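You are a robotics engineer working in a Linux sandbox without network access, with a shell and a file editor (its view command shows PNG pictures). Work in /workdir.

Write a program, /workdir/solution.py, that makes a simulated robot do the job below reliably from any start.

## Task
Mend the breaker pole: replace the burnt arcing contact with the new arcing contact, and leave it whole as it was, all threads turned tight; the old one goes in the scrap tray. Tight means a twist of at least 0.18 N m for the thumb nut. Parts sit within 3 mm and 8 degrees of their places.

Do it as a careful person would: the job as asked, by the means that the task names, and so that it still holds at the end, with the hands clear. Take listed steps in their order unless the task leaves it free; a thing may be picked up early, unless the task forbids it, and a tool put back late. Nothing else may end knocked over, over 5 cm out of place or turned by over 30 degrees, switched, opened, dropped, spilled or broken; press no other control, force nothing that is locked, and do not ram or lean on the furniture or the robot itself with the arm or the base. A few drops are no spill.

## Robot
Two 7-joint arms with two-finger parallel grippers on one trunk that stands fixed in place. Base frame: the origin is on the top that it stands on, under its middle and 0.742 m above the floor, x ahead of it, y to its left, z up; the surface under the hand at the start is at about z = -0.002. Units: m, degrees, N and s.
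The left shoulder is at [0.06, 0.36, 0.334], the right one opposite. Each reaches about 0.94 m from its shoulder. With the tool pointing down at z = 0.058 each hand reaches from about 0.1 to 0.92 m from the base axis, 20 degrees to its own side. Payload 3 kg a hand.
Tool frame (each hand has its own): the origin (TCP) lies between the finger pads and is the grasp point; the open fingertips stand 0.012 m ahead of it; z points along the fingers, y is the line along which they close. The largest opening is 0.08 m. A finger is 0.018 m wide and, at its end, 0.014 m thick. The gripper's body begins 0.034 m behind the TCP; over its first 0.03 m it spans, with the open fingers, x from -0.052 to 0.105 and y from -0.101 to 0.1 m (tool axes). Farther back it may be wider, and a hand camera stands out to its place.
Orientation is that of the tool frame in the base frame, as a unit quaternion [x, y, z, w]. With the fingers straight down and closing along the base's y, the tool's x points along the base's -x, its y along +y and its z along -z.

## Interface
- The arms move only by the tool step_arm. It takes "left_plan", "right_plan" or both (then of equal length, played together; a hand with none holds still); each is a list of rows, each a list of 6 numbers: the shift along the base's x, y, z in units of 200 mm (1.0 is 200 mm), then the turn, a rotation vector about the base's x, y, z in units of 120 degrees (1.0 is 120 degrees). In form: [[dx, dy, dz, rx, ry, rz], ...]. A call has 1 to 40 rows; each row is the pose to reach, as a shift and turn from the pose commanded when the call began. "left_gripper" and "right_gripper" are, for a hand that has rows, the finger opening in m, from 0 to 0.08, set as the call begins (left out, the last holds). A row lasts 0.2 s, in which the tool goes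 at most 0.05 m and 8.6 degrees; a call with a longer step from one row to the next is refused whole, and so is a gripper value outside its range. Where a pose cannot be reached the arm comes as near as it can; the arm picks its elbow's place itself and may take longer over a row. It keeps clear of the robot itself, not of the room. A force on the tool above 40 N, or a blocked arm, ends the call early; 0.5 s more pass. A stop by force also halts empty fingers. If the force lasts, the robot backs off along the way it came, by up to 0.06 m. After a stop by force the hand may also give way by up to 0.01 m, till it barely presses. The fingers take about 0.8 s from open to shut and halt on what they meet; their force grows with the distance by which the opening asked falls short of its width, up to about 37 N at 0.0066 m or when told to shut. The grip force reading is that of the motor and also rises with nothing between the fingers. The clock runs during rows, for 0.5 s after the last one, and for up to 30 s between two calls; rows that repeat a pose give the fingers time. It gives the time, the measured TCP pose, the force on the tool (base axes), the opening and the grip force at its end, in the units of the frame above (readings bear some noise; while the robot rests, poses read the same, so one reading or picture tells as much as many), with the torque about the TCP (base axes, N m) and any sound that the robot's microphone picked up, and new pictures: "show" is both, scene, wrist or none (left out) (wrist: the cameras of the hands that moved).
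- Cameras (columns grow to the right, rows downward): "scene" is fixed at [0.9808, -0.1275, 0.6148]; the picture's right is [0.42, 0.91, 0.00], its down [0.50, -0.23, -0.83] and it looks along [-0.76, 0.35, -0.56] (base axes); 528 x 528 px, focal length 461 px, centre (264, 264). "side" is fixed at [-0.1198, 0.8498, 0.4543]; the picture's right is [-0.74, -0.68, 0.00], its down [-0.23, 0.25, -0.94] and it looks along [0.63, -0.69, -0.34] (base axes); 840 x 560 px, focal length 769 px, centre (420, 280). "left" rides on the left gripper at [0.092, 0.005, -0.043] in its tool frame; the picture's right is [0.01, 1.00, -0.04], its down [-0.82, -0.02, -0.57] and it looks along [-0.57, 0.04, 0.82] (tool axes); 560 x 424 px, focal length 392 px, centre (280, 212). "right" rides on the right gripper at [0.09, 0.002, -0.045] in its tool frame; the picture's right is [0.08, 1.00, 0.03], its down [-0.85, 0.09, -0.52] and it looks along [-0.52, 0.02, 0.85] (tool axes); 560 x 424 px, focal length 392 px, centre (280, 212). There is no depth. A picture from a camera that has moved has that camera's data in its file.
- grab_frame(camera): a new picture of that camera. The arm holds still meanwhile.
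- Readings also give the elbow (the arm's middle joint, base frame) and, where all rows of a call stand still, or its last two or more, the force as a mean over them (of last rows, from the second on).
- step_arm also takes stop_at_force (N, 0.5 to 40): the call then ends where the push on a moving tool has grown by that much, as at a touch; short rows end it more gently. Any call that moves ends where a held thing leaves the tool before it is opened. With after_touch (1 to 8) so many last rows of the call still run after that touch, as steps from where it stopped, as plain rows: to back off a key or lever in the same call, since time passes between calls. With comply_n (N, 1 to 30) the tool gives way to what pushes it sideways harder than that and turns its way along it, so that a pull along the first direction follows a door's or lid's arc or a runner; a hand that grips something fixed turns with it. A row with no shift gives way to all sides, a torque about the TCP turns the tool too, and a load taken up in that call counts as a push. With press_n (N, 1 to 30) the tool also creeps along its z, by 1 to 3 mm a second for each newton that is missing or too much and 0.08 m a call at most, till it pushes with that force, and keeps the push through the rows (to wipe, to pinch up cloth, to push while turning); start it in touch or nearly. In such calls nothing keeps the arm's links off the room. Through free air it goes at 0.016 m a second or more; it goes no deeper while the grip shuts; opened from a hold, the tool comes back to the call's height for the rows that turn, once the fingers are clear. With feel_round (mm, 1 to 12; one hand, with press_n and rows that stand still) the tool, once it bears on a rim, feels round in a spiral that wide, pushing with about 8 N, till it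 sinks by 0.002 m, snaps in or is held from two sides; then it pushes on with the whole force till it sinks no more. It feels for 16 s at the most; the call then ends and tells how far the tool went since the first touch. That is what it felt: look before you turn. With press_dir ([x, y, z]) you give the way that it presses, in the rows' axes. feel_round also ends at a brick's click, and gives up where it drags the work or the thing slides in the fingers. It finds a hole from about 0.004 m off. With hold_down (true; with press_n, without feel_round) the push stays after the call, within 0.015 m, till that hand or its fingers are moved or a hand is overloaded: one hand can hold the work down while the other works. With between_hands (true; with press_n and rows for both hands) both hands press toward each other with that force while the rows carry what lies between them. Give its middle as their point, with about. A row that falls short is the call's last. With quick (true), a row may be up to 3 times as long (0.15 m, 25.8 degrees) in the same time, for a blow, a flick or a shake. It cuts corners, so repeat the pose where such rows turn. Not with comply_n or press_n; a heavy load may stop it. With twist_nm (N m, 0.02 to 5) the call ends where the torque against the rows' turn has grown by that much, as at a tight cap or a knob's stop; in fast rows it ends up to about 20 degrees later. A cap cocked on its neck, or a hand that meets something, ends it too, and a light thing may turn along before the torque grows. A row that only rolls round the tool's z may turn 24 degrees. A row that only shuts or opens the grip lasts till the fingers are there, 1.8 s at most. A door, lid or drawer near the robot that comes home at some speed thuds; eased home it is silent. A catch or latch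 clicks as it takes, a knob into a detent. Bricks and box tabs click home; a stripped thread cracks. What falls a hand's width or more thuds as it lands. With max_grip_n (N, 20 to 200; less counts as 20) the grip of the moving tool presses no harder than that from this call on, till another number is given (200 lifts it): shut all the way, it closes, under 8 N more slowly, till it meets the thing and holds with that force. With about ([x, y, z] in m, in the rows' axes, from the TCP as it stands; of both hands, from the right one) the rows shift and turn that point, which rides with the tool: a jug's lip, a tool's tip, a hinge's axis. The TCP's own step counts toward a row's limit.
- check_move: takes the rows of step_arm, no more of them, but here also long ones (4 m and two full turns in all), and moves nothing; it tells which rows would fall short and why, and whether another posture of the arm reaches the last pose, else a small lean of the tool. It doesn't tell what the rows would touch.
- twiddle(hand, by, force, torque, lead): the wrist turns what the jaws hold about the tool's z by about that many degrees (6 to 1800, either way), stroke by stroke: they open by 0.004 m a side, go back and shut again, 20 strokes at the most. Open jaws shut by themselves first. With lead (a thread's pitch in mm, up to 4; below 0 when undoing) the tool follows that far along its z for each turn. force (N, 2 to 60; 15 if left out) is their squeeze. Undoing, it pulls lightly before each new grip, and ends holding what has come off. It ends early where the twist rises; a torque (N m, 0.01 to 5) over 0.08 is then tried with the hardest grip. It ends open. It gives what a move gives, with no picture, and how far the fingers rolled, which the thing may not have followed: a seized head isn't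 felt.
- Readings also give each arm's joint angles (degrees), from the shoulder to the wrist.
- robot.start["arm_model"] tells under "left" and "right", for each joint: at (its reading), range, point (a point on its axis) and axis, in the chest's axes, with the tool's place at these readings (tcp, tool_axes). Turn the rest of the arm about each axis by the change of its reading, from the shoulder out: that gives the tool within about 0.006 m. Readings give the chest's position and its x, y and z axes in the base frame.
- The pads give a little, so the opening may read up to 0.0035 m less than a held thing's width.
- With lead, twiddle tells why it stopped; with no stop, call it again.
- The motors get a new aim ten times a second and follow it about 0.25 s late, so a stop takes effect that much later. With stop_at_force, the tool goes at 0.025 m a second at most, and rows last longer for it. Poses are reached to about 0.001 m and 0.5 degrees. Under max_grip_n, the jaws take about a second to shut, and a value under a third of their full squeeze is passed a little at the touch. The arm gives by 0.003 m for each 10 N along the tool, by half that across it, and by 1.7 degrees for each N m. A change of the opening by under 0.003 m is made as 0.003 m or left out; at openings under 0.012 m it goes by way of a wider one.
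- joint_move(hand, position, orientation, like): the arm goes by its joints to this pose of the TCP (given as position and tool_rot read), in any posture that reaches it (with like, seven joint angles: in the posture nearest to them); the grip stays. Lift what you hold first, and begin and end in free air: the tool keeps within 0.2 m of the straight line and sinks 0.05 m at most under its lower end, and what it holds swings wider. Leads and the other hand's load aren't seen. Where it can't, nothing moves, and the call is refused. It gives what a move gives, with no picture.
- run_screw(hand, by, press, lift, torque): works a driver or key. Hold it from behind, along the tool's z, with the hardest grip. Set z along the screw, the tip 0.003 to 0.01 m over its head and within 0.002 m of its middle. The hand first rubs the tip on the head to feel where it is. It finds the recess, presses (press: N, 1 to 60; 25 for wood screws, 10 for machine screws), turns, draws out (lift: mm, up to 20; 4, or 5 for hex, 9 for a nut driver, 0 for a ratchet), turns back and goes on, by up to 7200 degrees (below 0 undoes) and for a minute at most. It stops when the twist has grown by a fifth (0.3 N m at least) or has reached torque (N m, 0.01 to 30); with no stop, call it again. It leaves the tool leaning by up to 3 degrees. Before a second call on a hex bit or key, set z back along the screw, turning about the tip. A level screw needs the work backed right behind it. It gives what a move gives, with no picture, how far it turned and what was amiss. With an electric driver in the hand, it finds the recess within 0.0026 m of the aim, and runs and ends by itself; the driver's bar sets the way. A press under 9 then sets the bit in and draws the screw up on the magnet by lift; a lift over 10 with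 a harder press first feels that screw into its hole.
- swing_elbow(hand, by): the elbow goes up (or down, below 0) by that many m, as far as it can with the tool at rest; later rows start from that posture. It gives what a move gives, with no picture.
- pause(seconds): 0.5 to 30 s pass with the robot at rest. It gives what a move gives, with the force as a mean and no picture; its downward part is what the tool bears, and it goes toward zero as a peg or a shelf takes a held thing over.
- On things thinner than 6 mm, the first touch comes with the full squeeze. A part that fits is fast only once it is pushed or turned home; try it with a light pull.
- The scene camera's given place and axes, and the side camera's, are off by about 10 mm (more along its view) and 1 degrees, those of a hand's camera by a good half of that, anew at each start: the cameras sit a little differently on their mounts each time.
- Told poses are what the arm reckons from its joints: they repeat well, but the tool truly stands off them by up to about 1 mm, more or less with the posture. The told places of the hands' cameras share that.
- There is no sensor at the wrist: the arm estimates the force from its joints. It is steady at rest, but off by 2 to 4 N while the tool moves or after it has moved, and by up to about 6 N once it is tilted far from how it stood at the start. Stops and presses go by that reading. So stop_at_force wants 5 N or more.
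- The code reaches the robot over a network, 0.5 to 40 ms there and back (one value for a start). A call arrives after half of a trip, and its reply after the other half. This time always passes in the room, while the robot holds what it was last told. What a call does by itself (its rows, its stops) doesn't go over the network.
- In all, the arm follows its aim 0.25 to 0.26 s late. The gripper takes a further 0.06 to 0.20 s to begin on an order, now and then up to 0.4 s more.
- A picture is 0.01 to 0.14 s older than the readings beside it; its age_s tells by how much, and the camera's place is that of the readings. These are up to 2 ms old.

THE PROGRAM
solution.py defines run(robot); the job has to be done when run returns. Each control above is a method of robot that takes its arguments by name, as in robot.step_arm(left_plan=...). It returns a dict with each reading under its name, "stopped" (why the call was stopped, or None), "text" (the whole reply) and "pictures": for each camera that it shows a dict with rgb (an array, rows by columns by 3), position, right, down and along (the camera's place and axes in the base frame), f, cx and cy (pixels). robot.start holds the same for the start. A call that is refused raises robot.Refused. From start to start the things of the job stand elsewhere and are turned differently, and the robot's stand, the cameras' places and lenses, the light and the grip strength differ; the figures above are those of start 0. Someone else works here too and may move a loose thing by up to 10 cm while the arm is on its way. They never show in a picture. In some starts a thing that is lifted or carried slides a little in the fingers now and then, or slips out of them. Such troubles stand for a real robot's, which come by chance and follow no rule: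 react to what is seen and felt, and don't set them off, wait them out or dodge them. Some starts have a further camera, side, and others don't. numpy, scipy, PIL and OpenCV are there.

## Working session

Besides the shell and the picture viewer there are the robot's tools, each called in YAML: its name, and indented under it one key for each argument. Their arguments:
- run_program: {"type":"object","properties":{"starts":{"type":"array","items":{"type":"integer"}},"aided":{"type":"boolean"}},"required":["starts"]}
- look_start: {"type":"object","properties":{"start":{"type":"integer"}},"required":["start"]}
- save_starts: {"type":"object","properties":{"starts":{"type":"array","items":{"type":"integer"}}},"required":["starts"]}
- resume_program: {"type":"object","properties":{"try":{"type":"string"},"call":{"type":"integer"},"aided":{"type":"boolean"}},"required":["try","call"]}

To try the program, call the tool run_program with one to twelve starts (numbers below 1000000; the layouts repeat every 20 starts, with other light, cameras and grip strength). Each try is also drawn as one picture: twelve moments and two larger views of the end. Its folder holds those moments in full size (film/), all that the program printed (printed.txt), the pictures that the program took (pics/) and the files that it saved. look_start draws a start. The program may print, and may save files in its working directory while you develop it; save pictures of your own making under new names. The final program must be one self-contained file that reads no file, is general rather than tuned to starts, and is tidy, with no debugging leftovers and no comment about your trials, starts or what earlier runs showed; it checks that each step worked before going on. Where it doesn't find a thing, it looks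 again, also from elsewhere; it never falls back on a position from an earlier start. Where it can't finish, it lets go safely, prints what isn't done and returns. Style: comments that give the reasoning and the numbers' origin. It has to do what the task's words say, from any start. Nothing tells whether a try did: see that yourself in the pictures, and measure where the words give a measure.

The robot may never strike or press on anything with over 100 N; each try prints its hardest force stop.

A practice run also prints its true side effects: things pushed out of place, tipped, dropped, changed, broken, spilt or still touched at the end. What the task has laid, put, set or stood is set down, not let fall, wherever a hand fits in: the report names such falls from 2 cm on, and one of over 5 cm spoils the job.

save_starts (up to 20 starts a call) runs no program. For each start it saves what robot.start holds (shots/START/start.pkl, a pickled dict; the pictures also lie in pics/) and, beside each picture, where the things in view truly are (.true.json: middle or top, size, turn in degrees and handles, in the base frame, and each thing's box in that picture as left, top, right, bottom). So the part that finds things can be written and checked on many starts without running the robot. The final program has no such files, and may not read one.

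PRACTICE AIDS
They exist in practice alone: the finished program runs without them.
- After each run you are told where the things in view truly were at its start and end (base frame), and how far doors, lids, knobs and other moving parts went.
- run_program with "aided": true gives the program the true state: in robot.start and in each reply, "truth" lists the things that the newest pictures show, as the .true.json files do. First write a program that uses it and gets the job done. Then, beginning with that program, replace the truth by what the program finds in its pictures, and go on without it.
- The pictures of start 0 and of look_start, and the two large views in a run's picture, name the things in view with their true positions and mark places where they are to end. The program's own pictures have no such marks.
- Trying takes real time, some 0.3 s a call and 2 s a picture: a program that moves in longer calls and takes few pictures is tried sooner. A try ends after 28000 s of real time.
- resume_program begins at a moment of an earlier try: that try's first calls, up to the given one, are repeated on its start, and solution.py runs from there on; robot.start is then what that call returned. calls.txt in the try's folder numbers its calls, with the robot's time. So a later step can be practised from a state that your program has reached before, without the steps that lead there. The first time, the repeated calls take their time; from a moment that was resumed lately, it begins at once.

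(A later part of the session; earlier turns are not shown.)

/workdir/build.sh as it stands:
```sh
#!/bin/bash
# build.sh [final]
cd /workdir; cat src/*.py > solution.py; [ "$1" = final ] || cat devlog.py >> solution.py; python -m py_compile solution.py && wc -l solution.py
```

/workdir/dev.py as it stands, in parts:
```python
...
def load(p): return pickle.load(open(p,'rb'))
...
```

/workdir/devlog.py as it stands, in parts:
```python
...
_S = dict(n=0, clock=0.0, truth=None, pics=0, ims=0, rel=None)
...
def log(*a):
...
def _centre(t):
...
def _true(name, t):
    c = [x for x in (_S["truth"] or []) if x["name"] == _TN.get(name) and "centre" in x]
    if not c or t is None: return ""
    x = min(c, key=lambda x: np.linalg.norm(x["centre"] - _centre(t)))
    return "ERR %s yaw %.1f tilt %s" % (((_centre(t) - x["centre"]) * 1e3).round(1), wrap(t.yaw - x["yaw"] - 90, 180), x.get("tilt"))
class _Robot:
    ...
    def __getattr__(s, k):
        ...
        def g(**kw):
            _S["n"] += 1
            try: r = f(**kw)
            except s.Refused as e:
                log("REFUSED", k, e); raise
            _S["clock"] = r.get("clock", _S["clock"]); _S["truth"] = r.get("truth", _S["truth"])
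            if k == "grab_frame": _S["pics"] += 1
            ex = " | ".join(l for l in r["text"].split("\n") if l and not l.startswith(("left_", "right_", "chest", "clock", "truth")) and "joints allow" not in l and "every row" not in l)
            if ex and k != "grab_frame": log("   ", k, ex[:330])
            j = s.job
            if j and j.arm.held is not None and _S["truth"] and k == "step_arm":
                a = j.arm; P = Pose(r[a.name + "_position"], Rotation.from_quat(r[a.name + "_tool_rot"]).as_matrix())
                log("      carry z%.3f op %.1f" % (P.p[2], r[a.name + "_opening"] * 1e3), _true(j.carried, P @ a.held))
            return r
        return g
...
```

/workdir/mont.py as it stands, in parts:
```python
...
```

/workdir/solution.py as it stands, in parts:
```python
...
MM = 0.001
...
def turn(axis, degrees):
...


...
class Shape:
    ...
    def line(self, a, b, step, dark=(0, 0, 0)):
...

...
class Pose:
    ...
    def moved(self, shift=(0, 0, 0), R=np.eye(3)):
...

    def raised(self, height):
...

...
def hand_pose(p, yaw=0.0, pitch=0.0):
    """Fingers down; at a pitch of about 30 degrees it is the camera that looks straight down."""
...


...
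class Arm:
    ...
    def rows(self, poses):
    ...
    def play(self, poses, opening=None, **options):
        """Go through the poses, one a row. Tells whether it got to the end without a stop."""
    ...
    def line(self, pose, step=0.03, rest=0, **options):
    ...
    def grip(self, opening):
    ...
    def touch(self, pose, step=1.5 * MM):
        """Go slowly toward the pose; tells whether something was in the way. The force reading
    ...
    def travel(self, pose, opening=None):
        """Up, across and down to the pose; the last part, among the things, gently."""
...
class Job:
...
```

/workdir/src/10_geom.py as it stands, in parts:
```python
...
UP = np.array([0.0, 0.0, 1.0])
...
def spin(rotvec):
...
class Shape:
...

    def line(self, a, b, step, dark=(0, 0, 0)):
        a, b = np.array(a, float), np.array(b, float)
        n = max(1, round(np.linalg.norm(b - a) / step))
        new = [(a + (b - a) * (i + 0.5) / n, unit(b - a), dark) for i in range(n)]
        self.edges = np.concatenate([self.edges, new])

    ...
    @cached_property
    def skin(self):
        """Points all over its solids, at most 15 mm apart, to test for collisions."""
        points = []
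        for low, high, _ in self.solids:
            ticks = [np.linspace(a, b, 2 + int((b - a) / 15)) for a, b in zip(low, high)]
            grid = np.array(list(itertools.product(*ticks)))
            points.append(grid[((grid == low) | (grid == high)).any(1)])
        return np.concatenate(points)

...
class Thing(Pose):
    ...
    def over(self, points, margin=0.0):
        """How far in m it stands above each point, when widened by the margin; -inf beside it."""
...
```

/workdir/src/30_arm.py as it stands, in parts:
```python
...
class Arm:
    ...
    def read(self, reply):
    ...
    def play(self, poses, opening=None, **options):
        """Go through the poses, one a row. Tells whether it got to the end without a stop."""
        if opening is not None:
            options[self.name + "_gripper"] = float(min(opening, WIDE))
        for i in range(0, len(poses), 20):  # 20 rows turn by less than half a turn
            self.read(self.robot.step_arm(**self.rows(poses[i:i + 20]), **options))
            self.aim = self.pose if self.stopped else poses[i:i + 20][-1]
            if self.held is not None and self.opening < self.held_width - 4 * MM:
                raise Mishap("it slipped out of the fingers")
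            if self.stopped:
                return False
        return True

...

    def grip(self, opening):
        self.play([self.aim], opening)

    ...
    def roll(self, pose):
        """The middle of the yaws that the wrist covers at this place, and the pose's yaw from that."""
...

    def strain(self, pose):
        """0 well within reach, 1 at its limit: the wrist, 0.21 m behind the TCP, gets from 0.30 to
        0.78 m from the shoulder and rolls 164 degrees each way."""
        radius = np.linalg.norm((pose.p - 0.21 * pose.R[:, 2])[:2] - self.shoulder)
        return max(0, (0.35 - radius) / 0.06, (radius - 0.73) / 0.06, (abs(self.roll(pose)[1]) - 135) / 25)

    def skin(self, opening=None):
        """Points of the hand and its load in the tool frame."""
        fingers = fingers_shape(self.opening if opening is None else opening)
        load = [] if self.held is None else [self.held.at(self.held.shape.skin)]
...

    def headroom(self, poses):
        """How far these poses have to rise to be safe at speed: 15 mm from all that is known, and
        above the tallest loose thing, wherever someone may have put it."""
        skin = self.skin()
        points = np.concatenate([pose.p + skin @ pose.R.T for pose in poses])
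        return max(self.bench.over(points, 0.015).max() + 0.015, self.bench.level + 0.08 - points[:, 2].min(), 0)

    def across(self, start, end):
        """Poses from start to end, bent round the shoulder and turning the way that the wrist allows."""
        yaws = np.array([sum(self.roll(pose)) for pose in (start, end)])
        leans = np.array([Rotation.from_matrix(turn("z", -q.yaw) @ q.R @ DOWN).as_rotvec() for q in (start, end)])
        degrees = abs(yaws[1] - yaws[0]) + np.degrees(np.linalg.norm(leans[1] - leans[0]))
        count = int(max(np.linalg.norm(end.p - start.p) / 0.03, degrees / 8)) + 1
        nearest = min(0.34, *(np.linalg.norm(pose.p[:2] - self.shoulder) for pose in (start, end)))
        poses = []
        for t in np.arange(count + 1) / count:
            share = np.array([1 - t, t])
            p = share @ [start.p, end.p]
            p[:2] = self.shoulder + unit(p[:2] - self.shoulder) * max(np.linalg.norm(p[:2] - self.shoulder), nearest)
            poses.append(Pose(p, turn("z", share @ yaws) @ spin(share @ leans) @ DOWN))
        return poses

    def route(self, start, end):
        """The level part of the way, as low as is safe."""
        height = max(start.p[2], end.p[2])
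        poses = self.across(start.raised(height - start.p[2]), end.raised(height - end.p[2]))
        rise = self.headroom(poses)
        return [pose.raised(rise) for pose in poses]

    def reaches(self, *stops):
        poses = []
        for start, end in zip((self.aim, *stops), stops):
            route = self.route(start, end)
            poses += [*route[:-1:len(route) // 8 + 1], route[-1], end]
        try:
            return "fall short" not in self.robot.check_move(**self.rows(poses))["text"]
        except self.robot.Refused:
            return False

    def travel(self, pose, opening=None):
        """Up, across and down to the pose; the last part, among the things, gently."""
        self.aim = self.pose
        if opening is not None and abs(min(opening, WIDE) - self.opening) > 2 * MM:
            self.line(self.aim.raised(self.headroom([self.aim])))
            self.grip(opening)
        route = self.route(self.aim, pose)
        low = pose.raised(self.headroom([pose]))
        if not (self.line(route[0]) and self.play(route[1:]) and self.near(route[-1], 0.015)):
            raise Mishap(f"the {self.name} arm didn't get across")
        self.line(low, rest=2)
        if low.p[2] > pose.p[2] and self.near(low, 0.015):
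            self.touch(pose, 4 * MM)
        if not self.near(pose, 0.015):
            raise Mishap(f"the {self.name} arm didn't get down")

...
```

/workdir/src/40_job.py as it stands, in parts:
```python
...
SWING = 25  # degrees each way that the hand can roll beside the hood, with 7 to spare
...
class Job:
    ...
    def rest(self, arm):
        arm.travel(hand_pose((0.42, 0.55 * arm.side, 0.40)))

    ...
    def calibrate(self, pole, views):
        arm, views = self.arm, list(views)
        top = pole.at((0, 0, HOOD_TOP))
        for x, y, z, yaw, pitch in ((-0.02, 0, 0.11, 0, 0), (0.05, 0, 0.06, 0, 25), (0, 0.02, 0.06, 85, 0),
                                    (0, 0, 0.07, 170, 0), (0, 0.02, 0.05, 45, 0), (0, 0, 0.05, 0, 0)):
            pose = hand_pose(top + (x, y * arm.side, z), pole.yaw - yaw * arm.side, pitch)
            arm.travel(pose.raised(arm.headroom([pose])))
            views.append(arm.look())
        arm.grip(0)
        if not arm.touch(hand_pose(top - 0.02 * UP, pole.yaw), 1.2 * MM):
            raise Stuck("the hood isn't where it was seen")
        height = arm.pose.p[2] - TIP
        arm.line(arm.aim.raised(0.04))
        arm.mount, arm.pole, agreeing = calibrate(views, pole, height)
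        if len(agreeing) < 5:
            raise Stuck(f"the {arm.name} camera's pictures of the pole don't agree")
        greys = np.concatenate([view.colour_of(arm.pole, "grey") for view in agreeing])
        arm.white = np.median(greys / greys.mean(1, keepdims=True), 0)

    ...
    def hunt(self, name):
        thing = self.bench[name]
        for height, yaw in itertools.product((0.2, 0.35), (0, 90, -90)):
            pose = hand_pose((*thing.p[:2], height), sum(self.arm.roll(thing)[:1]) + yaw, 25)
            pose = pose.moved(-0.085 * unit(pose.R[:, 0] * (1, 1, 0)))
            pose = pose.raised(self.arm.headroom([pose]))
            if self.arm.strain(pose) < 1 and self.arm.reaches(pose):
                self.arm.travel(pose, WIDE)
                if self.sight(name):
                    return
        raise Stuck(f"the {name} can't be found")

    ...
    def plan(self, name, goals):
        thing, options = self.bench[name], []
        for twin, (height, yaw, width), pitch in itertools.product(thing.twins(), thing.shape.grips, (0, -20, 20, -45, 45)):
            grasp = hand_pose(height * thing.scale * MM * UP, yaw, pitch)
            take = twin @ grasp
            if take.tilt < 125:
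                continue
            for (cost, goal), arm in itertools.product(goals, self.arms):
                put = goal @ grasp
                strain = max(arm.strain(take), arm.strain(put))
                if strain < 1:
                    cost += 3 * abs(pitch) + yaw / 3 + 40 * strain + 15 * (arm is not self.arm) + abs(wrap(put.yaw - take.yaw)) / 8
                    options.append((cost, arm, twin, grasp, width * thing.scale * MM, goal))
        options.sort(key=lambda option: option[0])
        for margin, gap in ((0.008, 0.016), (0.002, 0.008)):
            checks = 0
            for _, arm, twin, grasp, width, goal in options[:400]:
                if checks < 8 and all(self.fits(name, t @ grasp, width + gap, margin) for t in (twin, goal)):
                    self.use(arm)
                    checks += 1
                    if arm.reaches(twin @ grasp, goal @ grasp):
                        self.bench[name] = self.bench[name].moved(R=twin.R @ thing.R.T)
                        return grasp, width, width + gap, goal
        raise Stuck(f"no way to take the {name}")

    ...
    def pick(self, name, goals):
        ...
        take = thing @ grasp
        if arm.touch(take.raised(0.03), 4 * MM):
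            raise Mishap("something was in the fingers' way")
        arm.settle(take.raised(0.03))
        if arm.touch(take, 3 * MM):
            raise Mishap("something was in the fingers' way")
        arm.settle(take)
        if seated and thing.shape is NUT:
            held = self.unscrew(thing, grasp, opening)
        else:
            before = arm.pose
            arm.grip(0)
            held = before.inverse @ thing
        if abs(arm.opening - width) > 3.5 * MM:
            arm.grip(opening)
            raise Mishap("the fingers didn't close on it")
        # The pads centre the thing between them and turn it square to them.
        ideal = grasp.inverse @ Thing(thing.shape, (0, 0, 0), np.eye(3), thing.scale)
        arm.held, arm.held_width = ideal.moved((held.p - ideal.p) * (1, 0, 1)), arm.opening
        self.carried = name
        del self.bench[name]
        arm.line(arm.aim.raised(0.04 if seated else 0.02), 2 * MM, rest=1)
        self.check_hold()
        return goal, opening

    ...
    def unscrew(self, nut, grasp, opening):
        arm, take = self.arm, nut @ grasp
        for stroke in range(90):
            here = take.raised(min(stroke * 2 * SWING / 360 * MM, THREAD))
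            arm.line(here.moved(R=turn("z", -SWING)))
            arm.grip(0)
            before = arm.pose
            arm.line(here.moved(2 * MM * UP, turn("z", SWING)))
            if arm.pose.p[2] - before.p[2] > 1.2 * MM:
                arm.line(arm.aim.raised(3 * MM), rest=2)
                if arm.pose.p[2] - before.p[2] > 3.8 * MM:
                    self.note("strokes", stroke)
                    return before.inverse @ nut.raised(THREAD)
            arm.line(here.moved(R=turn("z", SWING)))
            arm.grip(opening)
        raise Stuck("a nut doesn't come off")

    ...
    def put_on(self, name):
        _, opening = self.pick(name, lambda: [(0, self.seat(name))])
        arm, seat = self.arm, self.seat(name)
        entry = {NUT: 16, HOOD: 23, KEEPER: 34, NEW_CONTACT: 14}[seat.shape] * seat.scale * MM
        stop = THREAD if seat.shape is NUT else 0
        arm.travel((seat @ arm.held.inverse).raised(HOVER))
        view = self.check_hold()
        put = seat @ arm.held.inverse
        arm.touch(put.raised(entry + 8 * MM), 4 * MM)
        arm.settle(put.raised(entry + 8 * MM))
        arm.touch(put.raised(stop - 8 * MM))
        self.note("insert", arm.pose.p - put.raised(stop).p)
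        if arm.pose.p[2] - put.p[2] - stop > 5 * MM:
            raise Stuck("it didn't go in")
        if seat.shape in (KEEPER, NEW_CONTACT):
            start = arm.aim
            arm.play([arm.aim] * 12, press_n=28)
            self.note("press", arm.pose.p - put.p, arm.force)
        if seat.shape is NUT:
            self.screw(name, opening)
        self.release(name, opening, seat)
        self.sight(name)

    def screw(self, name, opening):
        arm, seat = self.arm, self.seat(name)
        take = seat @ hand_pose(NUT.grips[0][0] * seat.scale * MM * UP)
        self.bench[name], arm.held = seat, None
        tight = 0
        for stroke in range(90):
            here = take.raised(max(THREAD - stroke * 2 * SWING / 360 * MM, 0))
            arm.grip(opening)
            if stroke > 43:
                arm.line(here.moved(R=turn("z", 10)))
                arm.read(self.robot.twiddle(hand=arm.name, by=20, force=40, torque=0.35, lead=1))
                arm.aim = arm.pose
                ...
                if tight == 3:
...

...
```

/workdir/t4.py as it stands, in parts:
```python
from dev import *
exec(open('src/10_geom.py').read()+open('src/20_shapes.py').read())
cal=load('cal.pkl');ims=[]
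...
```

```bash
cd /workdir && cat runs/011_start0/log.txt | cut -c1-330
```

```text
[44 62]     step_arm stopped in row 15 (right hand): the force on the tool changed by as much as was asked; the commanded pose now lies on the row's line, as far along as the tool got
[45 63] calibrate 2.8s right [  1.33  -4.7  -10.93] [ 0.27 -0.54 -0.59] [340.93 145.08  -2.29] 2.02 0.9912 [1.05 0.98 0.97]
[76 122]     step_arm stopped in row 14 (left hand): the force on the tool changed by as much as was asked; the commanded pose now lies on the row's line, as far along as the tool got
[77 123] calibrate 2.4s left [-5.21  2.74 -3.94] [0.32 0.68 0.04] [341.03 145.27  -2.48] 2.07 0.9937 [1.02 0.98 1.  ]
[77 123] survey 22.7s ('leaflet', array([537.,  30.,  -2.]), 10, '') ('hood', array([341., 145.,  47.]), 2, 'ERR [ 0.   0.3 -0.2] yaw 0.0 tilt 0') ('tray', array([ 370., -115.,   -2.]), 165, 'ERR [-2.1  0.4 -0.8] yaw -0.4 tilt 0') ('new contact', array([266., 347.,  -2.]), 102, 'ERR [-0.1  0.4 -0.7] yaw 2.4 tilt 0')
[77 123] >> take_off left nut
[78 123] plan 0.2s left nut left ('grasp yaw -0 tilt 0', 'goal', array([400., 350.,  -2.]), -88)
[84 132] 01_left_nut 0.90 (array([338.7, 212.8,  54. ]), -88.0, 0) ERR [-0.3  0.8 -0.1] yaw -90.0 tilt 0
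[312 430] strokes 43
[313 435]       carry z0.120 op 25.5 ERR [ 0.  -0.1 -0.5] yaw 72.8 tilt 1
[314 436]       carry z0.122 op 25.5 ERR [ 0.4  0.  -0.3] yaw 72.8 tilt 1
[315 436] 02_held 0.93 (array([338.7, 212.5, 105. ]), -63.2, 3) ERR [ 0.5 -0.1 -0. ] yaw 72.8 tilt 1 [ 0.27 -0.21 -2.67]
[316 437]       carry z0.122 op 25.5 ERR [ 0.4  0.  -0.4] yaw 72.8 tilt 1
[317 439]       carry z0.122 op 25.5 ERR [0.  0.2 0. ] yaw 72.9 tilt 0
[318 440]       carry z0.094 op 25.5 ERR [-0.2  0.8 -0.4] yaw 72.1 tilt 0
[319 441]       carry z0.090 op 25.5 ERR [-0.2  0.6 -0.6] yaw 72.1 tilt 0
[320 441] 03_held 1.00 (array([399.8, 349.4,  72.6]), -87.9, 2) ERR [-0.2  0.7 -0.5] yaw 72.1 tilt 0 [ 0.53 -0.07 -2.59]
[321 445]       carry z0.027 op 25.5 ERR [ 0.3 -0.2 -0.5] yaw 73.1 tilt 0
[322 447]     step_arm stopped in row 11 (left hand): the force on the tool changed by as much as was asked; the commanded pose now lies on the row's line, as far along as the tool got
[322 447]       carry z0.015 op 25.5 ERR [ 0.3  0.1 -0.6] yaw 73.1 tilt 0
[322 447] down [ 0.3   0.09 -0.  ]
[325 450] 04_left_nut 0.96 (array([400. , 350.3,  -2.5]), -89.4, 0) ERR [ 0.   0.3 -0.5] yaw 71.6 tilt 0
[325 450] >> take_off right nut
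[329 458] plan 0.3s right nut right ('grasp yaw -0 tilt 0', 'goal', array([220.,  10.,  -2.]), 92)
[336 469] 05_right_nut 0.90 (array([343.1,  77.3,  54.2]), 92.0, 0) ERR [-0.9  0.3  0.1] yaw -90.0 tilt 0
[561 759] strokes 43
[562 764]       carry z0.120 op 25.5 ERR [0.  0.8 0.6] yaw 72.1 tilt 0
[563 764]       carry z0.121 op 25.5 ERR [-0.2  0.5  0.5] yaw 72.1 tilt 0
[564 764] 06_held 0.00 (array([342.5,  78.1, 105.1]), 117.1, 2) ERR [-0.4  0.9  0.1] yaw 72.1 tilt 0 [-0.24  0.48 -1.67]
[565 765]       carry z0.121 op 25.5 ERR [-0.2  0.5  0.4] yaw 72.1 tilt 0
[566 767]       carry z0.122 op 25.5 ERR [-0.2 -0.  -0.3] yaw 71.9 tilt 0
[567 768]       carry z0.093 op 25.5 ERR [0.1 0.2 0.4] yaw 71.9 tilt 0
[568 769]       carry z0.088 op 25.5 ERR [-0.   0.1  0.4] yaw 71.9 tilt 0
[569 769] 07_held 0.00 (array([219.9,  10.5,  71.9]), 91.9, 1) ERR [-0.   0.3 -0.2] yaw 71.9 tilt 0 [-0.03  0.65 -1.59]
[570 773]       carry z0.025 op 25.5 ERR [ 0.2  0.4 -0.2] yaw 71.9 tilt 0
[571 776]     step_arm stops so far: 1, the hardest at 40 N | stopped in row 10 (right hand): the force on the tool passed its limit at 40 N (the readings are from after the stop); the commanded pose is now the measured one
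[571 776]       carry z0.014 op 25.5 ERR [-0.3 -0.1  0. ] yaw 71.9 tilt 0
[571 776] down [-0.32 -0.09  0.58]
[572 777]     step_arm stops so far: 1, the hardest at 40 N
[573 778]     step_arm stops so far: 1, the hardest at 40 N
[574 778] 08_right_nut 0.97 (array([220. ,   9.8,  -2.5]), 91.9, 0) ERR [-0.  -0.2 -0.5] yaw 71.9 tilt 0
[574 778] >> take_off hood
[575 778] plan 0.1s hood right ('grasp yaw -0 tilt 0', 'goal', array([240., 150.,  -2.]), 2)
[576 782]     step_arm stops so far: 1, the hardest at 40 N
[577 783]     step_arm stops so far: 1, the hardest at 40 N
[578 784]     step_arm stops so far: 1, the hardest at 40 N
[579 787]     step_arm stops so far: 1, the hardest at 40 N
[580 788]     step_arm stops so far: 1, the hardest at 40 N
[581 788] 09_hood 0.96 (array([340.8, 145. ,  47.3]), 2.0, 0) ERR [-0.2  0.  -0. ] yaw -0.0 tilt 0
[582 790]     step_arm stops so far: 1, the hardest at 40 N
[583 791]     step_arm stops so far: 1, the hardest at 40 N
[584 792]     step_arm stops so far: 1, the hardest at 40 N
[585 793]     step_arm stops so far: 1, the hardest at 40 N
[586 794]     step_arm stops so far: 1, the hardest at 40 N
[587 797]     step_arm stops so far: 1, the hardest at 40 N
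[588 798]     step_arm stops so far: 1, the hardest at 40 N
[589 799]     step_arm stops so far: 1, the hardest at 40 N
[590 804]     step_arm stops so far: 1, the hardest at 40 N
[590 804]       carry z0.132 op 59.7 ERR [-0.2  0.3 -0.3] yaw 0.2 tilt 0
[591 805]     step_arm stops so far: 1, the hardest at 40 N
[591 805]       carry z0.135 op 59.7 ERR [-0.1 -0.1  0.2] yaw -0.1 tilt 0
[592 805] 10_held 1.00 (array([340.9, 145. ,  87.1]), 1.9, 0) ERR [-0.1 -0.1 -0.2] yaw -0.1 tilt 0 [-0.01  0.41  0.01]
[593 806]     step_arm stops so far: 1, the hardest at 40 N
[593 806]       carry z0.143 op 59.7 ERR [-0.2 -0.3 -0.1] yaw 0.1 tilt 0
[594 807]     step_arm stops so far: 1, the hardest at 40 N
[594 807]       carry z0.143 op 59.7 ERR [-0.8  0.1 -0.3] yaw 0.4 tilt 0
[595 808]     step_arm stops so far: 1, the hardest at 40 N
[595 808]       carry z0.125 op 59.7 ERR [-0.   0.4 -0.4] yaw 0.4 tilt 0
[596 809]     step_arm stops so far: 1, the hardest at 40 N
[596 809]       carry z0.120 op 59.7 ERR [-0.1  0.4 -0.3] yaw 0.4 tilt 0
[597 809] 11_held 0.95 (array([239.9, 149.3,  73.1]), 2.4, 0) ERR [-0.3  0.4 -0.2] yaw 0.4 tilt 0 [ 0.26 -0.14 -0.14]
[598 813]     step_arm stops so far: 1, the hardest at 40 N
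[598 813]       carry z0.057 op 59.7 ERR [0.2 0.3 0.3] yaw 0.4 tilt 0
[599 816]     step_arm stops so far: 1, the hardest at 40 N | stopped in row 12 (right hand): the force on the tool changed by as much as was asked; the commanded pose now lies on the row's line, as far along as the tool got
[599 816]       carry z0.045 op 59.7 ERR [ 0.   0.1 -0.7] yaw 0.5 tilt 0
[599 816] down [-0.02  0.1  -0.14]
[600 817]     step_arm stops so far: 1, the hardest at 40 N
[601 819]     step_arm stops so far: 1, the hardest at 40 N
[602 819] 12_hood 0.99 (array([240. , 150.2,  -2.3]), 2.5, 0) ERR [-0.   0.2 -0.6] yaw 0.5 tilt 0
[602 819] >> take_off keeper
[603 819] plan 0.1s keeper right ('grasp yaw -0 tilt 0', 'goal', array([460.,  10.,  -2.]), 2)
[604 820]     step_arm stops so far: 1, the hardest at 40 N
[605 821]     step_arm stops so far: 1, the hardest at 40 N
[606 822]     step_arm stops so far: 1, the hardest at 40 N
[607 823]     step_arm stops so far: 1, the hardest at 40 N
[608 824]     step_arm stops so far: 1, the hardest at 40 N
[609 824] 13_keeper 0.90 (array([340.8, 144.9,  47.3]), 1.9, 0) ERR [-0.2 -0.1 -0.8] yaw -0.1 tilt 0
[610 827]     step_arm stops so far: 1, the hardest at 40 N
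[611 828]     step_arm stops so far: 1, the hardest at 40 N
[612 829]     step_arm stops so far: 1, the hardest at 40 N
[613 830]     step_arm stops so far: 1, the hardest at 40 N
[614 830]     step_arm stops so far: 1, the hardest at 40 N
[615 833]     step_arm stops so far: 1, the hardest at 40 N
[616 834]     step_arm stops so far: 1, the hardest at 40 N
[617 835]     step_arm stops so far: 1, the hardest at 40 N
[618 836]     step_arm stops so far: 1, the hardest at 40 N
[619 837]     step_arm stops so far: 1, the hardest at 40 N
[620 839]     step_arm stops so far: 1, the hardest at 40 N
[621 843]     step_arm heard: pop | stops so far: 1, the hardest at 40 N
[621 843]       carry z0.101 op 38.8 ERR [-0.5 -0.  -0.9] yaw -0.1 tilt 0
[622 844]     step_arm stops so far: 1, the hardest at 40 N
[622 844]       carry z0.102 op 38.8 ERR [-0.3 -0.  -0.2] yaw -0.1 tilt 0
[623 844] 14_held 0.99 (array([341.8, 145. ,  86.9]), 1.9, 1) ERR [ 0.6  0.  -0.2] yaw -0.1 tilt 0 [-0.8  -0.04 -1.18]
[624 845]     step_arm stops so far: 1, the hardest at 40 N
[624 845]       carry z0.112 op 38.8 ERR [-0.4 -0.3 -0.9] yaw -0.1 tilt 0
[625 847]     step_arm stops so far: 1, the hardest at 40 N
[625 847]       carry z0.112 op 38.8 ERR [-1.1  0.5 -0.7] yaw -0.1 tilt 0
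[626 848]     step_arm stops so far: 1, the hardest at 40 N
[626 848]       carry z0.094 op 38.8 ERR [-0.9 -0.5 -0.7] yaw -0.1 tilt 0
[627 849]     step_arm stops so far: 1, the hardest at 40 N
[627 849]       carry z0.088 op 38.8 ERR [-1.  -0.3 -0.2] yaw -0.1 tilt 0
[628 849] 15_held 0.86 (array([461.4,   9.8,  72.6]), 1.9, 1) ERR [ 0.2 -0.2 -0.4] yaw -0.1 tilt 0 [-1.13  0.23 -0.98]
[629 853]     step_arm stops so far: 1, the hardest at 40 N
[629 853]       carry z0.025 op 38.8 ERR [-0.8  0.  -0.5] yaw -0.1 tilt 0
[630 856]     step_arm stops so far: 1, the hardest at 40 N | stopped in row 11 (right hand): the force on the tool changed by as much as was asked; the commanded pose now lies on the row's line, as far along as the tool got
[630 856]       carry z0.013 op 38.8 ERR [-0.9 -0.1 -0.6] yaw -0.1 tilt 0
[630 856] down [ 0.06 -0.09 -0.24]
[631 857]     step_arm stops so far: 1, the hardest at 40 N
[632 858]     step_arm stops so far: 1, the hardest at 40 N
[633 858] 16_keeper 1.00 (array([460.2,  10. ,  -2.3]), 2.0, 0) ERR [-0.8 -0.  -0.4] yaw -0.0 tilt 0
[633 858] >> scrap burnt contact
[634 858] plan 0.2s burnt contact right ('grasp yaw -0 tilt 0', 'goal', array([ 370., -115.,    2.]), 165)
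[635 860]     step_arm stops so far: 1, the hardest at 40 N
[636 861]     step_arm stops so far: 1, the hardest at 40 N
[637 862]     step_arm stops so far: 1, the hardest at 40 N
[638 866]     step_arm stops so far: 1, the hardest at 40 N
[639 867]     step_arm stops so far: 1, the hardest at 40 N
[640 868]     step_arm stops so far: 1, the hardest at 40 N
[641 868] 17_burnt_contact 0.93 (array([341.1, 145.1,  33.4]), -175.6, 0) ERR [0.1 0.1 0.2] yaw 2.4 tilt 0
[642 871]     step_arm stops so far: 1, the hardest at 40 N
[643 874]     step_arm stops so far: 1, the hardest at 40 N
[644 875]     step_arm stops so far: 1, the hardest at 40 N
[645 876]     step_arm stops so far: 1, the hardest at 40 N
[646 876]     step_arm stops so far: 1, the hardest at 40 N
[647 877]     step_arm stops so far: 1, the hardest at 40 N
[648 878]     step_arm stops so far: 1, the hardest at 40 N
[649 883]     step_arm stops so far: 1, the hardest at 40 N
[649 883]       carry z0.111 op 16.0 ERR [0.1 0.3 0.3] yaw 0.5 tilt 0
[650 884]     step_arm stops so far: 1, the hardest at 40 N
[650 884]       carry z0.113 op 16.0 ERR [0.  0.5 0.9] yaw 0.5 tilt 0
[651 884] 18_held 0.95 (array([342.1, 145.5,  73.5]), -175.5, 1) ERR [0.8 0.6 0.3] yaw 0.5 tilt 0 [0.63 0.57 0.55]
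[652 885]     step_arm stops so far: 1, the hardest at 40 N
[652 885]       carry z0.124 op 16.0 ERR [-0.   0.5  0.8] yaw -0.5 tilt 0
[653 887]     step_arm stops so far: 1, the hardest at 40 N
[653 887]       carry z0.123 op 16.0 ERR [ 0.1 -0.2  0.6] yaw -0.1 tilt 0
[654 888]     step_arm stops so far: 1, the hardest at 40 N
[654 888]       carry z0.116 op 16.0 ERR [ 0.  -0.2  0.3] yaw -0.5 tilt 0
[655 889]     step_arm stops so far: 1, the hardest at 40 N
[655 889]       carry z0.115 op 16.0 ERR [-0.3  0.1  1. ] yaw -0.5 tilt 0
[656 889] 19_held 0.89 (array([ 367.6, -114.1,   74.9]), 164.5, 4) ERR [-0.9  0.3 -0.4] yaw -0.5 tilt 0 [ 0.31  1.41 -3.77]
[657 893]     step_arm stops so far: 1, the hardest at 40 N
[657 893]       carry z0.052 op 16.0 ERR [-0.1 -0.1  0.3] yaw -0.5 tilt 0
[658 896]     step_arm stops so far: 1, the hardest at 40 N | stopped in row 10 (right hand): the force on the tool changed by as much as was asked; the commanded pose now lies on the row's line, as far along as the tool got
[658 896]       carry z0.041 op 16.0 ERR [-0.6  0.3  1.2] yaw -0.5 tilt 0
[658 896] down [-0.35  0.    0.76]
[659 897]     step_arm stops so far: 1, the hardest at 40 N
[660 899]     step_arm stops so far: 1, the hardest at 40 N
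[661 899] 20_burnt_contact 0.95 (array([ 369.2, -114.8,    1.6]), 165.2, 0) ERR [0.2 0.2 0.4] yaw 0.2 tilt 0
[662 899] 21_tray 1.00 (array([ 370.9, -115. ,   -2.3]), 164.9, 0) ERR [-1.1 -0.  -0.6] yaw -0.1 tilt 0
[662 899] >> put_on new contact
[663 899]     check_move right hand would fall short: row 7 (row 7: the arm would meet the other arm; short by 0.01 m and 1.0 degrees; another posture of the arm reaches the last pose)
[664 899]     check_move right hand would fall short: row 9, 10 (row 9: the arm would meet the other arm; short by 0.254 m and 0.0 degrees; another posture of the arm reaches the last pose)
[665 899] plan 0.4s new contact right ('grasp yaw 90 tilt 0', 'goal', array([341., 145.,  33.]), 2)
[666 900]     step_arm stops so far: 1, the hardest at 40 N
[667 901]     step_arm stops so far: 1, the hardest at 40 N
[668 902]     step_arm stops so far: 1, the hardest at 40 N
[669 909]     step_arm stops so far: 1, the hardest at 40 N
[670 911]     step_arm stops so far: 1, the hardest at 40 N
[671 911] 22_new_contact 0.94 (array([266. , 347.1,  -2.3]), 99.7, 0) ERR [ 0.   0.1 -0.5] yaw -0.3 tilt 0
[672 913]     step_arm stops so far: 1, the hardest at 40 N
[673 914]     step_arm stops so far: 1, the hardest at 40 N
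[674 917]     step_arm stops so far: 1, the hardest at 40 N
[675 918]     step_arm stops so far: 1, the hardest at 40 N
[676 919]     step_arm stops so far: 1, the hardest at 40 N
[677 920]     step_arm stops so far: 1, the hardest at 40 N
[678 921]     step_arm stops so far: 1, the hardest at 40 N
[679 922]     step_arm stops so far: 1, the hardest at 40 N
[680 925]     step_arm stops so far: 1, the hardest at 40 N
[680 925]       carry z0.057 op 9.9 ERR [ 0.3 -0.1 -0.8] yaw -0.2 tilt 0
[681 925] 23_held 0.00 (array([263.5, 346.6,  17.6]), 99.8, 3) ERR [-1.  -0.3 -0.6] yaw -0.2 tilt 0 [-0.48 -0.16 -3.34]
[682 926]     step_arm right hand out of reach, approached as far as the arm can: row 3 (row 3: the arm would meet the other arm; short by 0.023 m and 0.0 degrees) | stops so far: 1, the hardest at 40 N
[682 926]       carry z0.110 op 9.9 ERR [ 0.4  0.1 -0.4] yaw -0.2 tilt 0
[683 929]     step_arm stops so far: 1, the hardest at 40 N
[683 929]       carry z0.110 op 9.9 ERR [-0.8  0.2  0.2] yaw 0.1 tilt 0
[683 929] !! Mishap the right arm didn't get across
```

View /workdir/runs/011_start0/film.png

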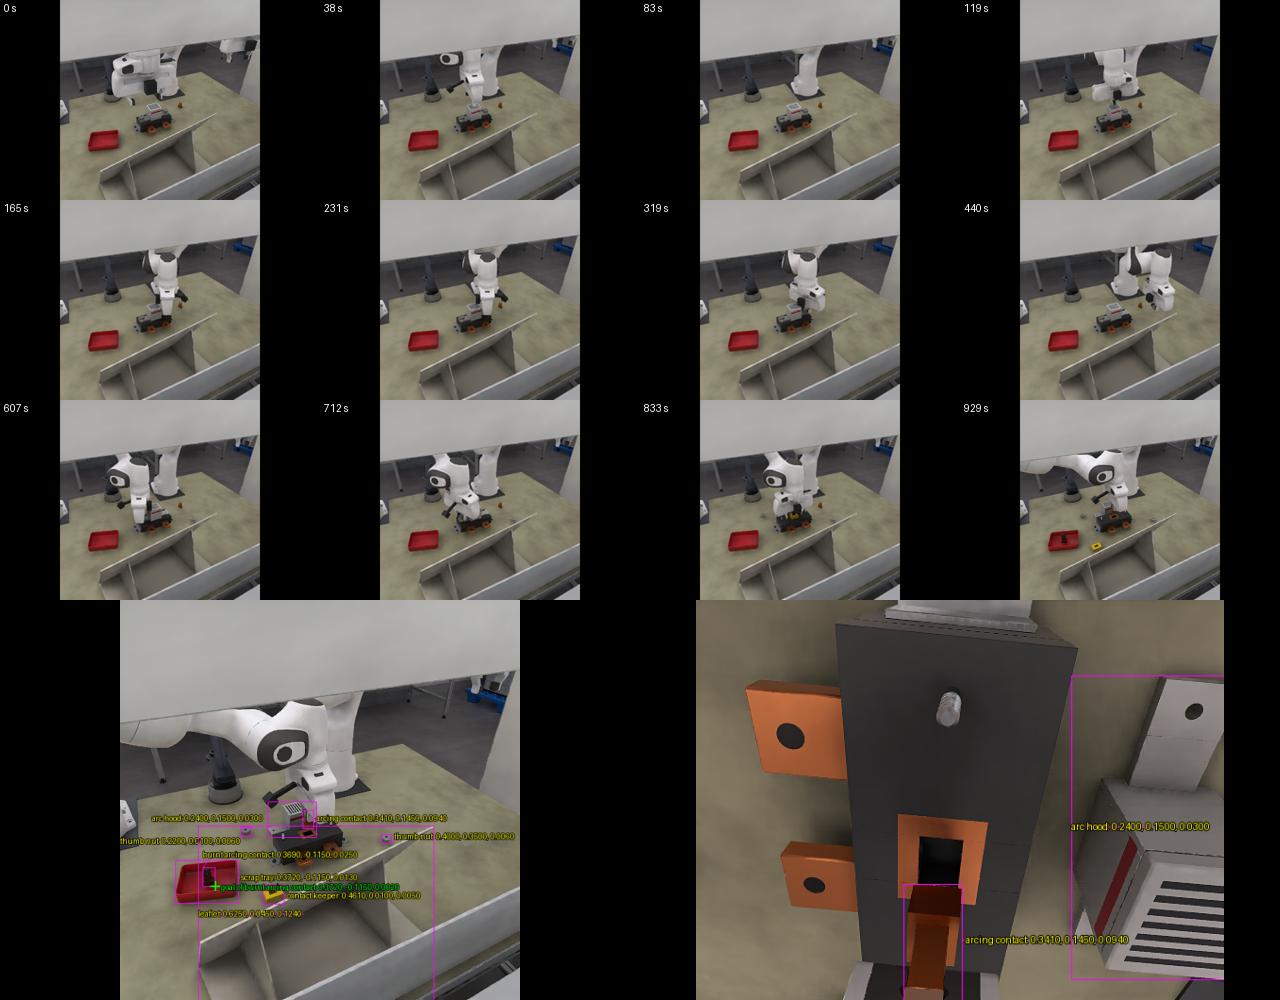

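```bash
cd /workdir && python - <<'E'
from dev import *
for s in range(20):
    d=load(f'shots/{s}/start.pkl');print(s,np.round(d['left_position'],2),np.round(d['right_position'],2),end=' | ')
E
cat > exp1.py <<'E'

def run(robot):
    import time
    j=Job(robot);L,R=j.left,j.right
    for a in j.arms: a.line(a.aim.raised(.4-a.aim.p[2]))
    R.travel(hand_pose((.4,.1,.3),90))
    for park,yaw in (((.42,.55,.40),0),((.36,.64,.45),-60),((.22,.68,.45),-90)):
        L.travel(hand_pose(park,yaw));print(park,L.pose.p)
        for p in ((.266,.347),(.238,.348),(.34,.353),(.2,.25),(.133,.054)):
            out=''
            for yaw in (0,45,90,135,180,225):
                for z in (.04,.10,.16):
                    t=robot.check_move(**R.rows([hand_pose((p[0]+.08,p[1]-.05,z),yaw),hand_pose((*p,z),yaw)]))['text']
                    out+='.' if 'short' not in t else 'A' if 'other arm' in t else 'x'
                out+=' '
            print('  ',p,out)
    t0=time.time()
    R.travel(hand_pose((.22,.01,.1),90));R.grip(0)
    for st in (1.5,1.5,3,5,5):
        R.line(hand_pose((.22,.01,.025),90),rest=1)
        R.touch(hand_pose((.22,.01,-.01),90),st*MM);print(st,R.pose.p[2],R.force[2],R.stopped[:70])
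    R.line(hand_pose((.22,.01,.1),90));R.grip(.036)
    h=hand_pose((.3436,.077,.0725),92)
    R.travel(h.raised(.1));R.line(h.raised(.03));R.touch(h,4*MM)
    R.line(h.moved(R=turn('z',-25)))
    ck=lambda:R.text.split('\n')[0]
    print(ck(),time.time()-t0)
    for i in range(5):
        R.play([R.aim]+[h.moved(R=turn('z',a)) for a in (-8,8,25)],0);print(ck(),R.opening,R.pose.yaw)
        R.play([R.aim]+[h.moved(R=turn('z',a)) for a in (8,-8,-25)],.034);print(ck(),R.opening,R.pose.yaw)
    R.grip(0);print(ck());R.grip(.034);print(ck());R.grip(.018);print(ck());R.grip(.034);print(ck(),time.time()-t0)
    R.line(R.aim.raised(.1))
E
cat src/*.py exp1.py > solution.py
```

```text
0 [0.48 0.48 0.36] [0.54 0.04 0.3 ] | 1 [0.58 0.2  0.39] [ 0.59 -0.32  0.4 ] | 2 [0.57 0.12 0.36] [ 0.59 -0.32  0.39] | 3 [0.6  0.33 0.37] [ 0.54 -0.22  0.3 ] | 4 [0.62 0.28 0.38] [ 0.59 -0.11  0.34] | 5 [0.52 0.21 0.37] [ 0.58 -0.25  0.34] | 6 [0.64 0.22 0.31] [ 0.48 -0.2   0.34] | 7 [0.51 0.23 0.3 ] [ 0.56 -0.28  0.28] | 8 [0.49 0.15 0.32] [ 0.45 -0.26  0.39] | 9 [0.52 0.36 0.33] [ 0.62 -0.11  0.4 ] | 10 [0.49 0.32 0.37] [ 0.56 -0.14  0.34] | 11 [0.66 0.14 0.3 ] [ 0.53 -0.38  0.37] | 12 [0.47 0.48 0.28] [ 0.54 -0.02  0.31] | 13 [0.55 0.27 0.28] [ 0.56 -0.19  0.36] | 14 [0.57 0.07 0.34] [ 0.56 -0.38  0.35] | 15 [0.54 0.15 0.32] [ 0.46 -0.29  0.33] | 16 [0.46 0.49 0.3 ] [0.63 0.   0.3 ] | 17 [0.49 0.43 0.34] [ 0.48 -0.07  0.37] | 18 [0.48 0.23 0.32] [ 0.67 -0.19  0.37] | 19 [0.55 0.12 0.33] [ 0.53 -0.26  0.38] | 
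```

run_program:
  starts: [0]
  aided: true

```text
start 0: the program ran to its end; ended at 78 s after 321 calls; force stops 1, the hardest at 40 N; side effects: none; picture: runs/012_start0/film.png
truly, at the start (base frame, m): arcing contact middle [0.266, 0.347, 0.022], turned 10.0 degrees; arc hood middle [0.341, 0.145, 0.079], turned -88.0 degrees; thumb nut middle [0.339, 0.212, 0.062], turned -88.0 degrees; thumb nut middle [0.344, 0.077, 0.062], turned -88.0 degrees; pole scrap top [0.372, -0.115, 0.002], turned -105.0 degrees; leaflet middle [0.625, 0.045, 0.124], turned -80.0 degrees; scrap tray middle [0.372, -0.115, 0.013], turned -105.0 degrees
truly, at the end (base frame, m): arcing contact middle [0.266, 0.347, 0.022], turned 10.0 degrees; arc hood middle [0.341, 0.145, 0.079], turned -88.0 degrees; thumb nut middle [0.339, 0.212, 0.062], turned -88.0 degrees; thumb nut middle [0.344, 0.077, 0.063], turned 163.0 degrees; pole scrap top [0.372, -0.115, 0.002], turned -105.0 degrees; scrap tray middle [0.372, -0.115, 0.013], turned -105.0 degrees; leaflet middle [0.625, 0.045, 0.124], turned -80.0 degrees
(0.42, 0.55, 0.4) [0.4203 0.5504 0.4004]
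   (0.266, 0.347) A.. ... ... ... ... ... 
   (0.238, 0.348) xAA .AA xxA .AA .AA .AA 
   (0.34, 0.353) ... ... ... ... ... ... 
   (0.2, 0.25) ... xx. x.. ... ... xx. 
   (0.133, 0.054) ... ... ... ... ... ... 
(0.36, 0.64, 0.45) [0.3601 0.6399 0.4488]
   (0.266, 0.347) x.. ... ... ... ... ... 
   (0.238, 0.348) xxA .AA xAA ..A ..A ..A 
   (0.34, 0.353) ... ... ... ... ... ... 
   (0.2, 0.25) ... xx. x.. ... ... xx. 
   (0.133, 0.054) ... ... ... ... ... ... 
(0.22, 0.68, 0.45) [0.2198 0.6798 0.4513]
   (0.266, 0.347) x.. ... ... ... ... ... 
   (0.238, 0.348) xxA .AA xAA ..A ..A ..A 
   (0.34, 0.353) ... ... ... ... ... ... 
   (0.2, 0.25) ... xx. x.. ... ... xx. 
   (0.133, 0.054) ... ... ... ... ... ... 
1.5 0.01 2.3 stopped in row 13 (right hand): the force on the tool changed by as mu
1.5 0.0102 -0.1 stopped in row 13 (right hand): the force on the tool changed by as mu
3 0.0099 1.1 stopped in row 7 (right hand): the force on the tool changed by as muc
5 0.0102 3.7 stopped in row 5 (right hand): the force on the tool changed by as muc
5 0.01 4.8 stopped in row 5 (right hand): the force on the tool passed its limit 
clock: 54.5 18.30569887161255
clock: 56.1 0.0258 116.97251645377918
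clock: 57.6 0.0338 66.58598108120336
clock: 60.0 0.0255 116.81522355066218
clock: 62.7 0.0346 66.90315015664868
clock: 64.4 0.0258 116.97251645377918
clock: 66.0 0.0338 66.74496178047787
clock: 67.7 0.0258 117.07071308433832
clock: 69.2 0.0338 66.33125111004131
clock: 70.8 0.0255 117.07051128893585
clock: 72.3 0.0346 66.17240521619249
clock: 73.2
clock: 74.6
clock: 75.5
clock: 76.5 36.80917167663574
```

```bash
cd /workdir && cat > ed.py <<'E'
def sub(f,*pairs):
    s=open(f).read()
    for a,b in zip(pairs[::2],pairs[1::2]):
        assert s.count(a)==1,(s.count(a),a)
        s=s.replace(a,b)
    open(f,'w').write(s)
def cut(f,a,b,new):
    s=open(f).read();i=s.index(a);j=s.index(b,i+1) if b else len(s)
    open(f,'w').write(s[:i]+new+s[j:])
G,S,A,J=['/workdir/src/'+n for n in('10_geom.py','20_shapes.py','30_arm.py','40_job.py')]
E
python - <<'E'
from ed import *
sub(A,'''            self.aim = self.pose if self.stopped else poses[i:i + 20][-1]''','''            self.aim = self.pose if self.stopped or "out of reach" in self.text else poses[i:i + 20][-1]''')
cut(A,"    def strain","    def skin",'''    def strain(self, pose):
        """0 well within reach, 1 at its limit. The wrist, 0.21 m behind the TCP, gets from 0.30 to
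        0.78 m from its shoulder, to 0.175 m from the other one, and rolls 164 degrees each way."""
        wrist = (pose.p - 0.21 * pose.R[:, 2])[:2]
        own, other = np.linalg.norm(wrist - self.shoulder * [(1, 1), (1, -1)], axis=1)
        return max(0, (0.35 - own) / 0.06, (own - 0.73) / 0.06, (0.26 - other) / 0.085,
                   (abs(self.roll(pose)[1]) - 135) / 25)

''')
sub(A,"def headroom(self, poses):","def headroom(self, pose):",'''        skin = self.skin()
        points = np.concatenate([pose.p + skin @ pose.R.T for pose in poses])
''','''        points = pose.p + self.skin() @ pose.R.T
''',"np.linalg.norm(end.p - start.p) / 0.03, degrees","np.linalg.norm(end.p - start.p) / 0.025, degrees")
cut(A,"    def route","    def reaches",'''    def route(self, start, end):
        """The way from above the start to above the end, as low as is safe."""
        poses = self.across(self.above(start), self.above(end))
        needed = np.array([self.above(pose).p[2] for pose in poses])
        # It is up one row before an obstacle, and climbs by no more than 25 mm a row.
        apart = abs(np.arange(len(poses)) - np.arange(len(poses))[:, None])
        heights = (needed - 0.025 * np.maximum(apart - 1, 0)).max(1)
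        return [pose.raised(height - pose.p[2]) for pose, height in zip(poses, heights)]

''')
cut(A,"    def headroom","    def across",'''    def above(self, pose):
        """The pose raised till it is safe at speed: 15 mm from all that is known, and above the
        tallest loose thing, wherever someone may have put it."""
        points = pose.p + self.skin() @ pose.R.T
        known, unknown = self.bench.over(points, 0.015).max() + 0.015, self.bench.level + 0.08 - points[:, 2].min()
        return pose.raised(max(known, unknown, 0))

''')
sub(A,"self.aim.raised(self.headroom([self.aim]))","self.above(self.aim)","pose.raised(self.headroom([pose]))","self.above(pose)")
s=open(J).read().replace("pose.raised(arm.headroom([pose]))","arm.above(pose)").replace("pose.raised(self.arm.headroom([pose]))","self.arm.above(pose)").replace("40 * strain +","100 * strain ** 2 +");open(J,'w').write(s)
sub(J,"hand_pose((0.42, 0.55 * arm.side, 0.40))","hand_pose((0.38, 0.62 * arm.side, 0.42), -45 * arm.side)")
sub(J,'''            arm.line(here.moved(R=turn("z", -SWING)))
            arm.grip(0)
            before = arm.pose
            arm.line(here.moved(2 * MM * UP, turn("z", SWING)))
''','''            arm.stroke(opening, here.moved(R=turn("z", -SWING)))
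            before = arm.pose
            arm.stroke(0, here.moved(2 * MM * UP, turn("z", SWING)))
''','''            arm.line(here.moved(R=turn("z", SWING)))
            arm.grip(opening)
        raise''','''        raise''','''            arm.grip(opening)
            if stroke > 43:
                arm.line(here.moved(R=turn("z", 10)))
''','''            if stroke > 43:
                arm.stroke(opening, here.moved(R=turn("z", 10)))
''','''                arm.grip(opening)
            arm.line(here.moved(R=turn("z", SWING)))
            arm.grip(0)
            arm.line(here.moved(-MM * UP, turn("z", -SWING)))
''','''            arm.stroke(opening, here.moved(R=turn("z", SWING)))
            arm.stroke(0, here.moved(-MM * UP, turn("z", -SWING)))
''',"self.unscrew(thing, grasp, opening)","self.unscrew(thing, grasp, width + 0.009)","self.screw(name, opening)","self.screw(name, arm.opening + 0.009)")
cut(A,"    def line","    def grip",'''    def toward(self, pose, step, degrees):
        shift, turned = pose.p - self.aim.p, Rotation.from_matrix(pose.R @ self.aim.R.T).as_rotvec()
        count = int(max(np.linalg.norm(shift) / step, np.degrees(np.linalg.norm(turned)) / degrees)) + 1
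        return [self.aim.moved(shift * t, spin(turned * t)) for t in np.arange(1, count + 1) / count]

    def line(self, pose, step=0.03, rest=0, **options):
        return self.play(self.toward(pose, step, 8.4) + [pose] * rest, **options)

    def stroke(self, opening, pose):
        """Shut or open the fingers, in a row of its own that waits for them, then roll to the pose."""
        self.play([self.aim, *self.toward(pose, 0.01, 18)], opening)

''')
sub('devlog.py','"clock", "truth"))','"clock", "truth", "stops so far"))','''            if ex and k''','''            ex = ex.replace("the force on the tool changed by as much as was asked; the commanded pose now lies on the row's line, as far along as the tool got", "touch")
            if ex and k''','''                log("      carry z%.3f op %.1f" % (P.p[2], r[a.name + "_opening"] * 1e3), _true(j.carried, P @ a.held))
''','''                e = _true(j.carried, P @ a.held)
                if e and (_S["rel"] is None or np.linalg.norm(_S["rel"] - _S["err"]) > 1.8):
                    log("      carry z%.3f op %.1f grip %.0f" % (P.p[2], r[a.name + "_opening"] * 1e3, r[a.name + "_grip_force"]), e, "tool", (-_S["err"][:3] @ P.R).round(1)); _S["rel"] = _S["err"]
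            elif k == "step_arm": _S["rel"] = None
''','''    return "ERR %s''','''    _S["err"] = np.r_[(_centre(t) - x["centre"]) * 1e3, (x.get("tilt") or 0) / 1.5]
    return "ERR %s''')
E
./build.sh
```

```text
1200 solution.py
```

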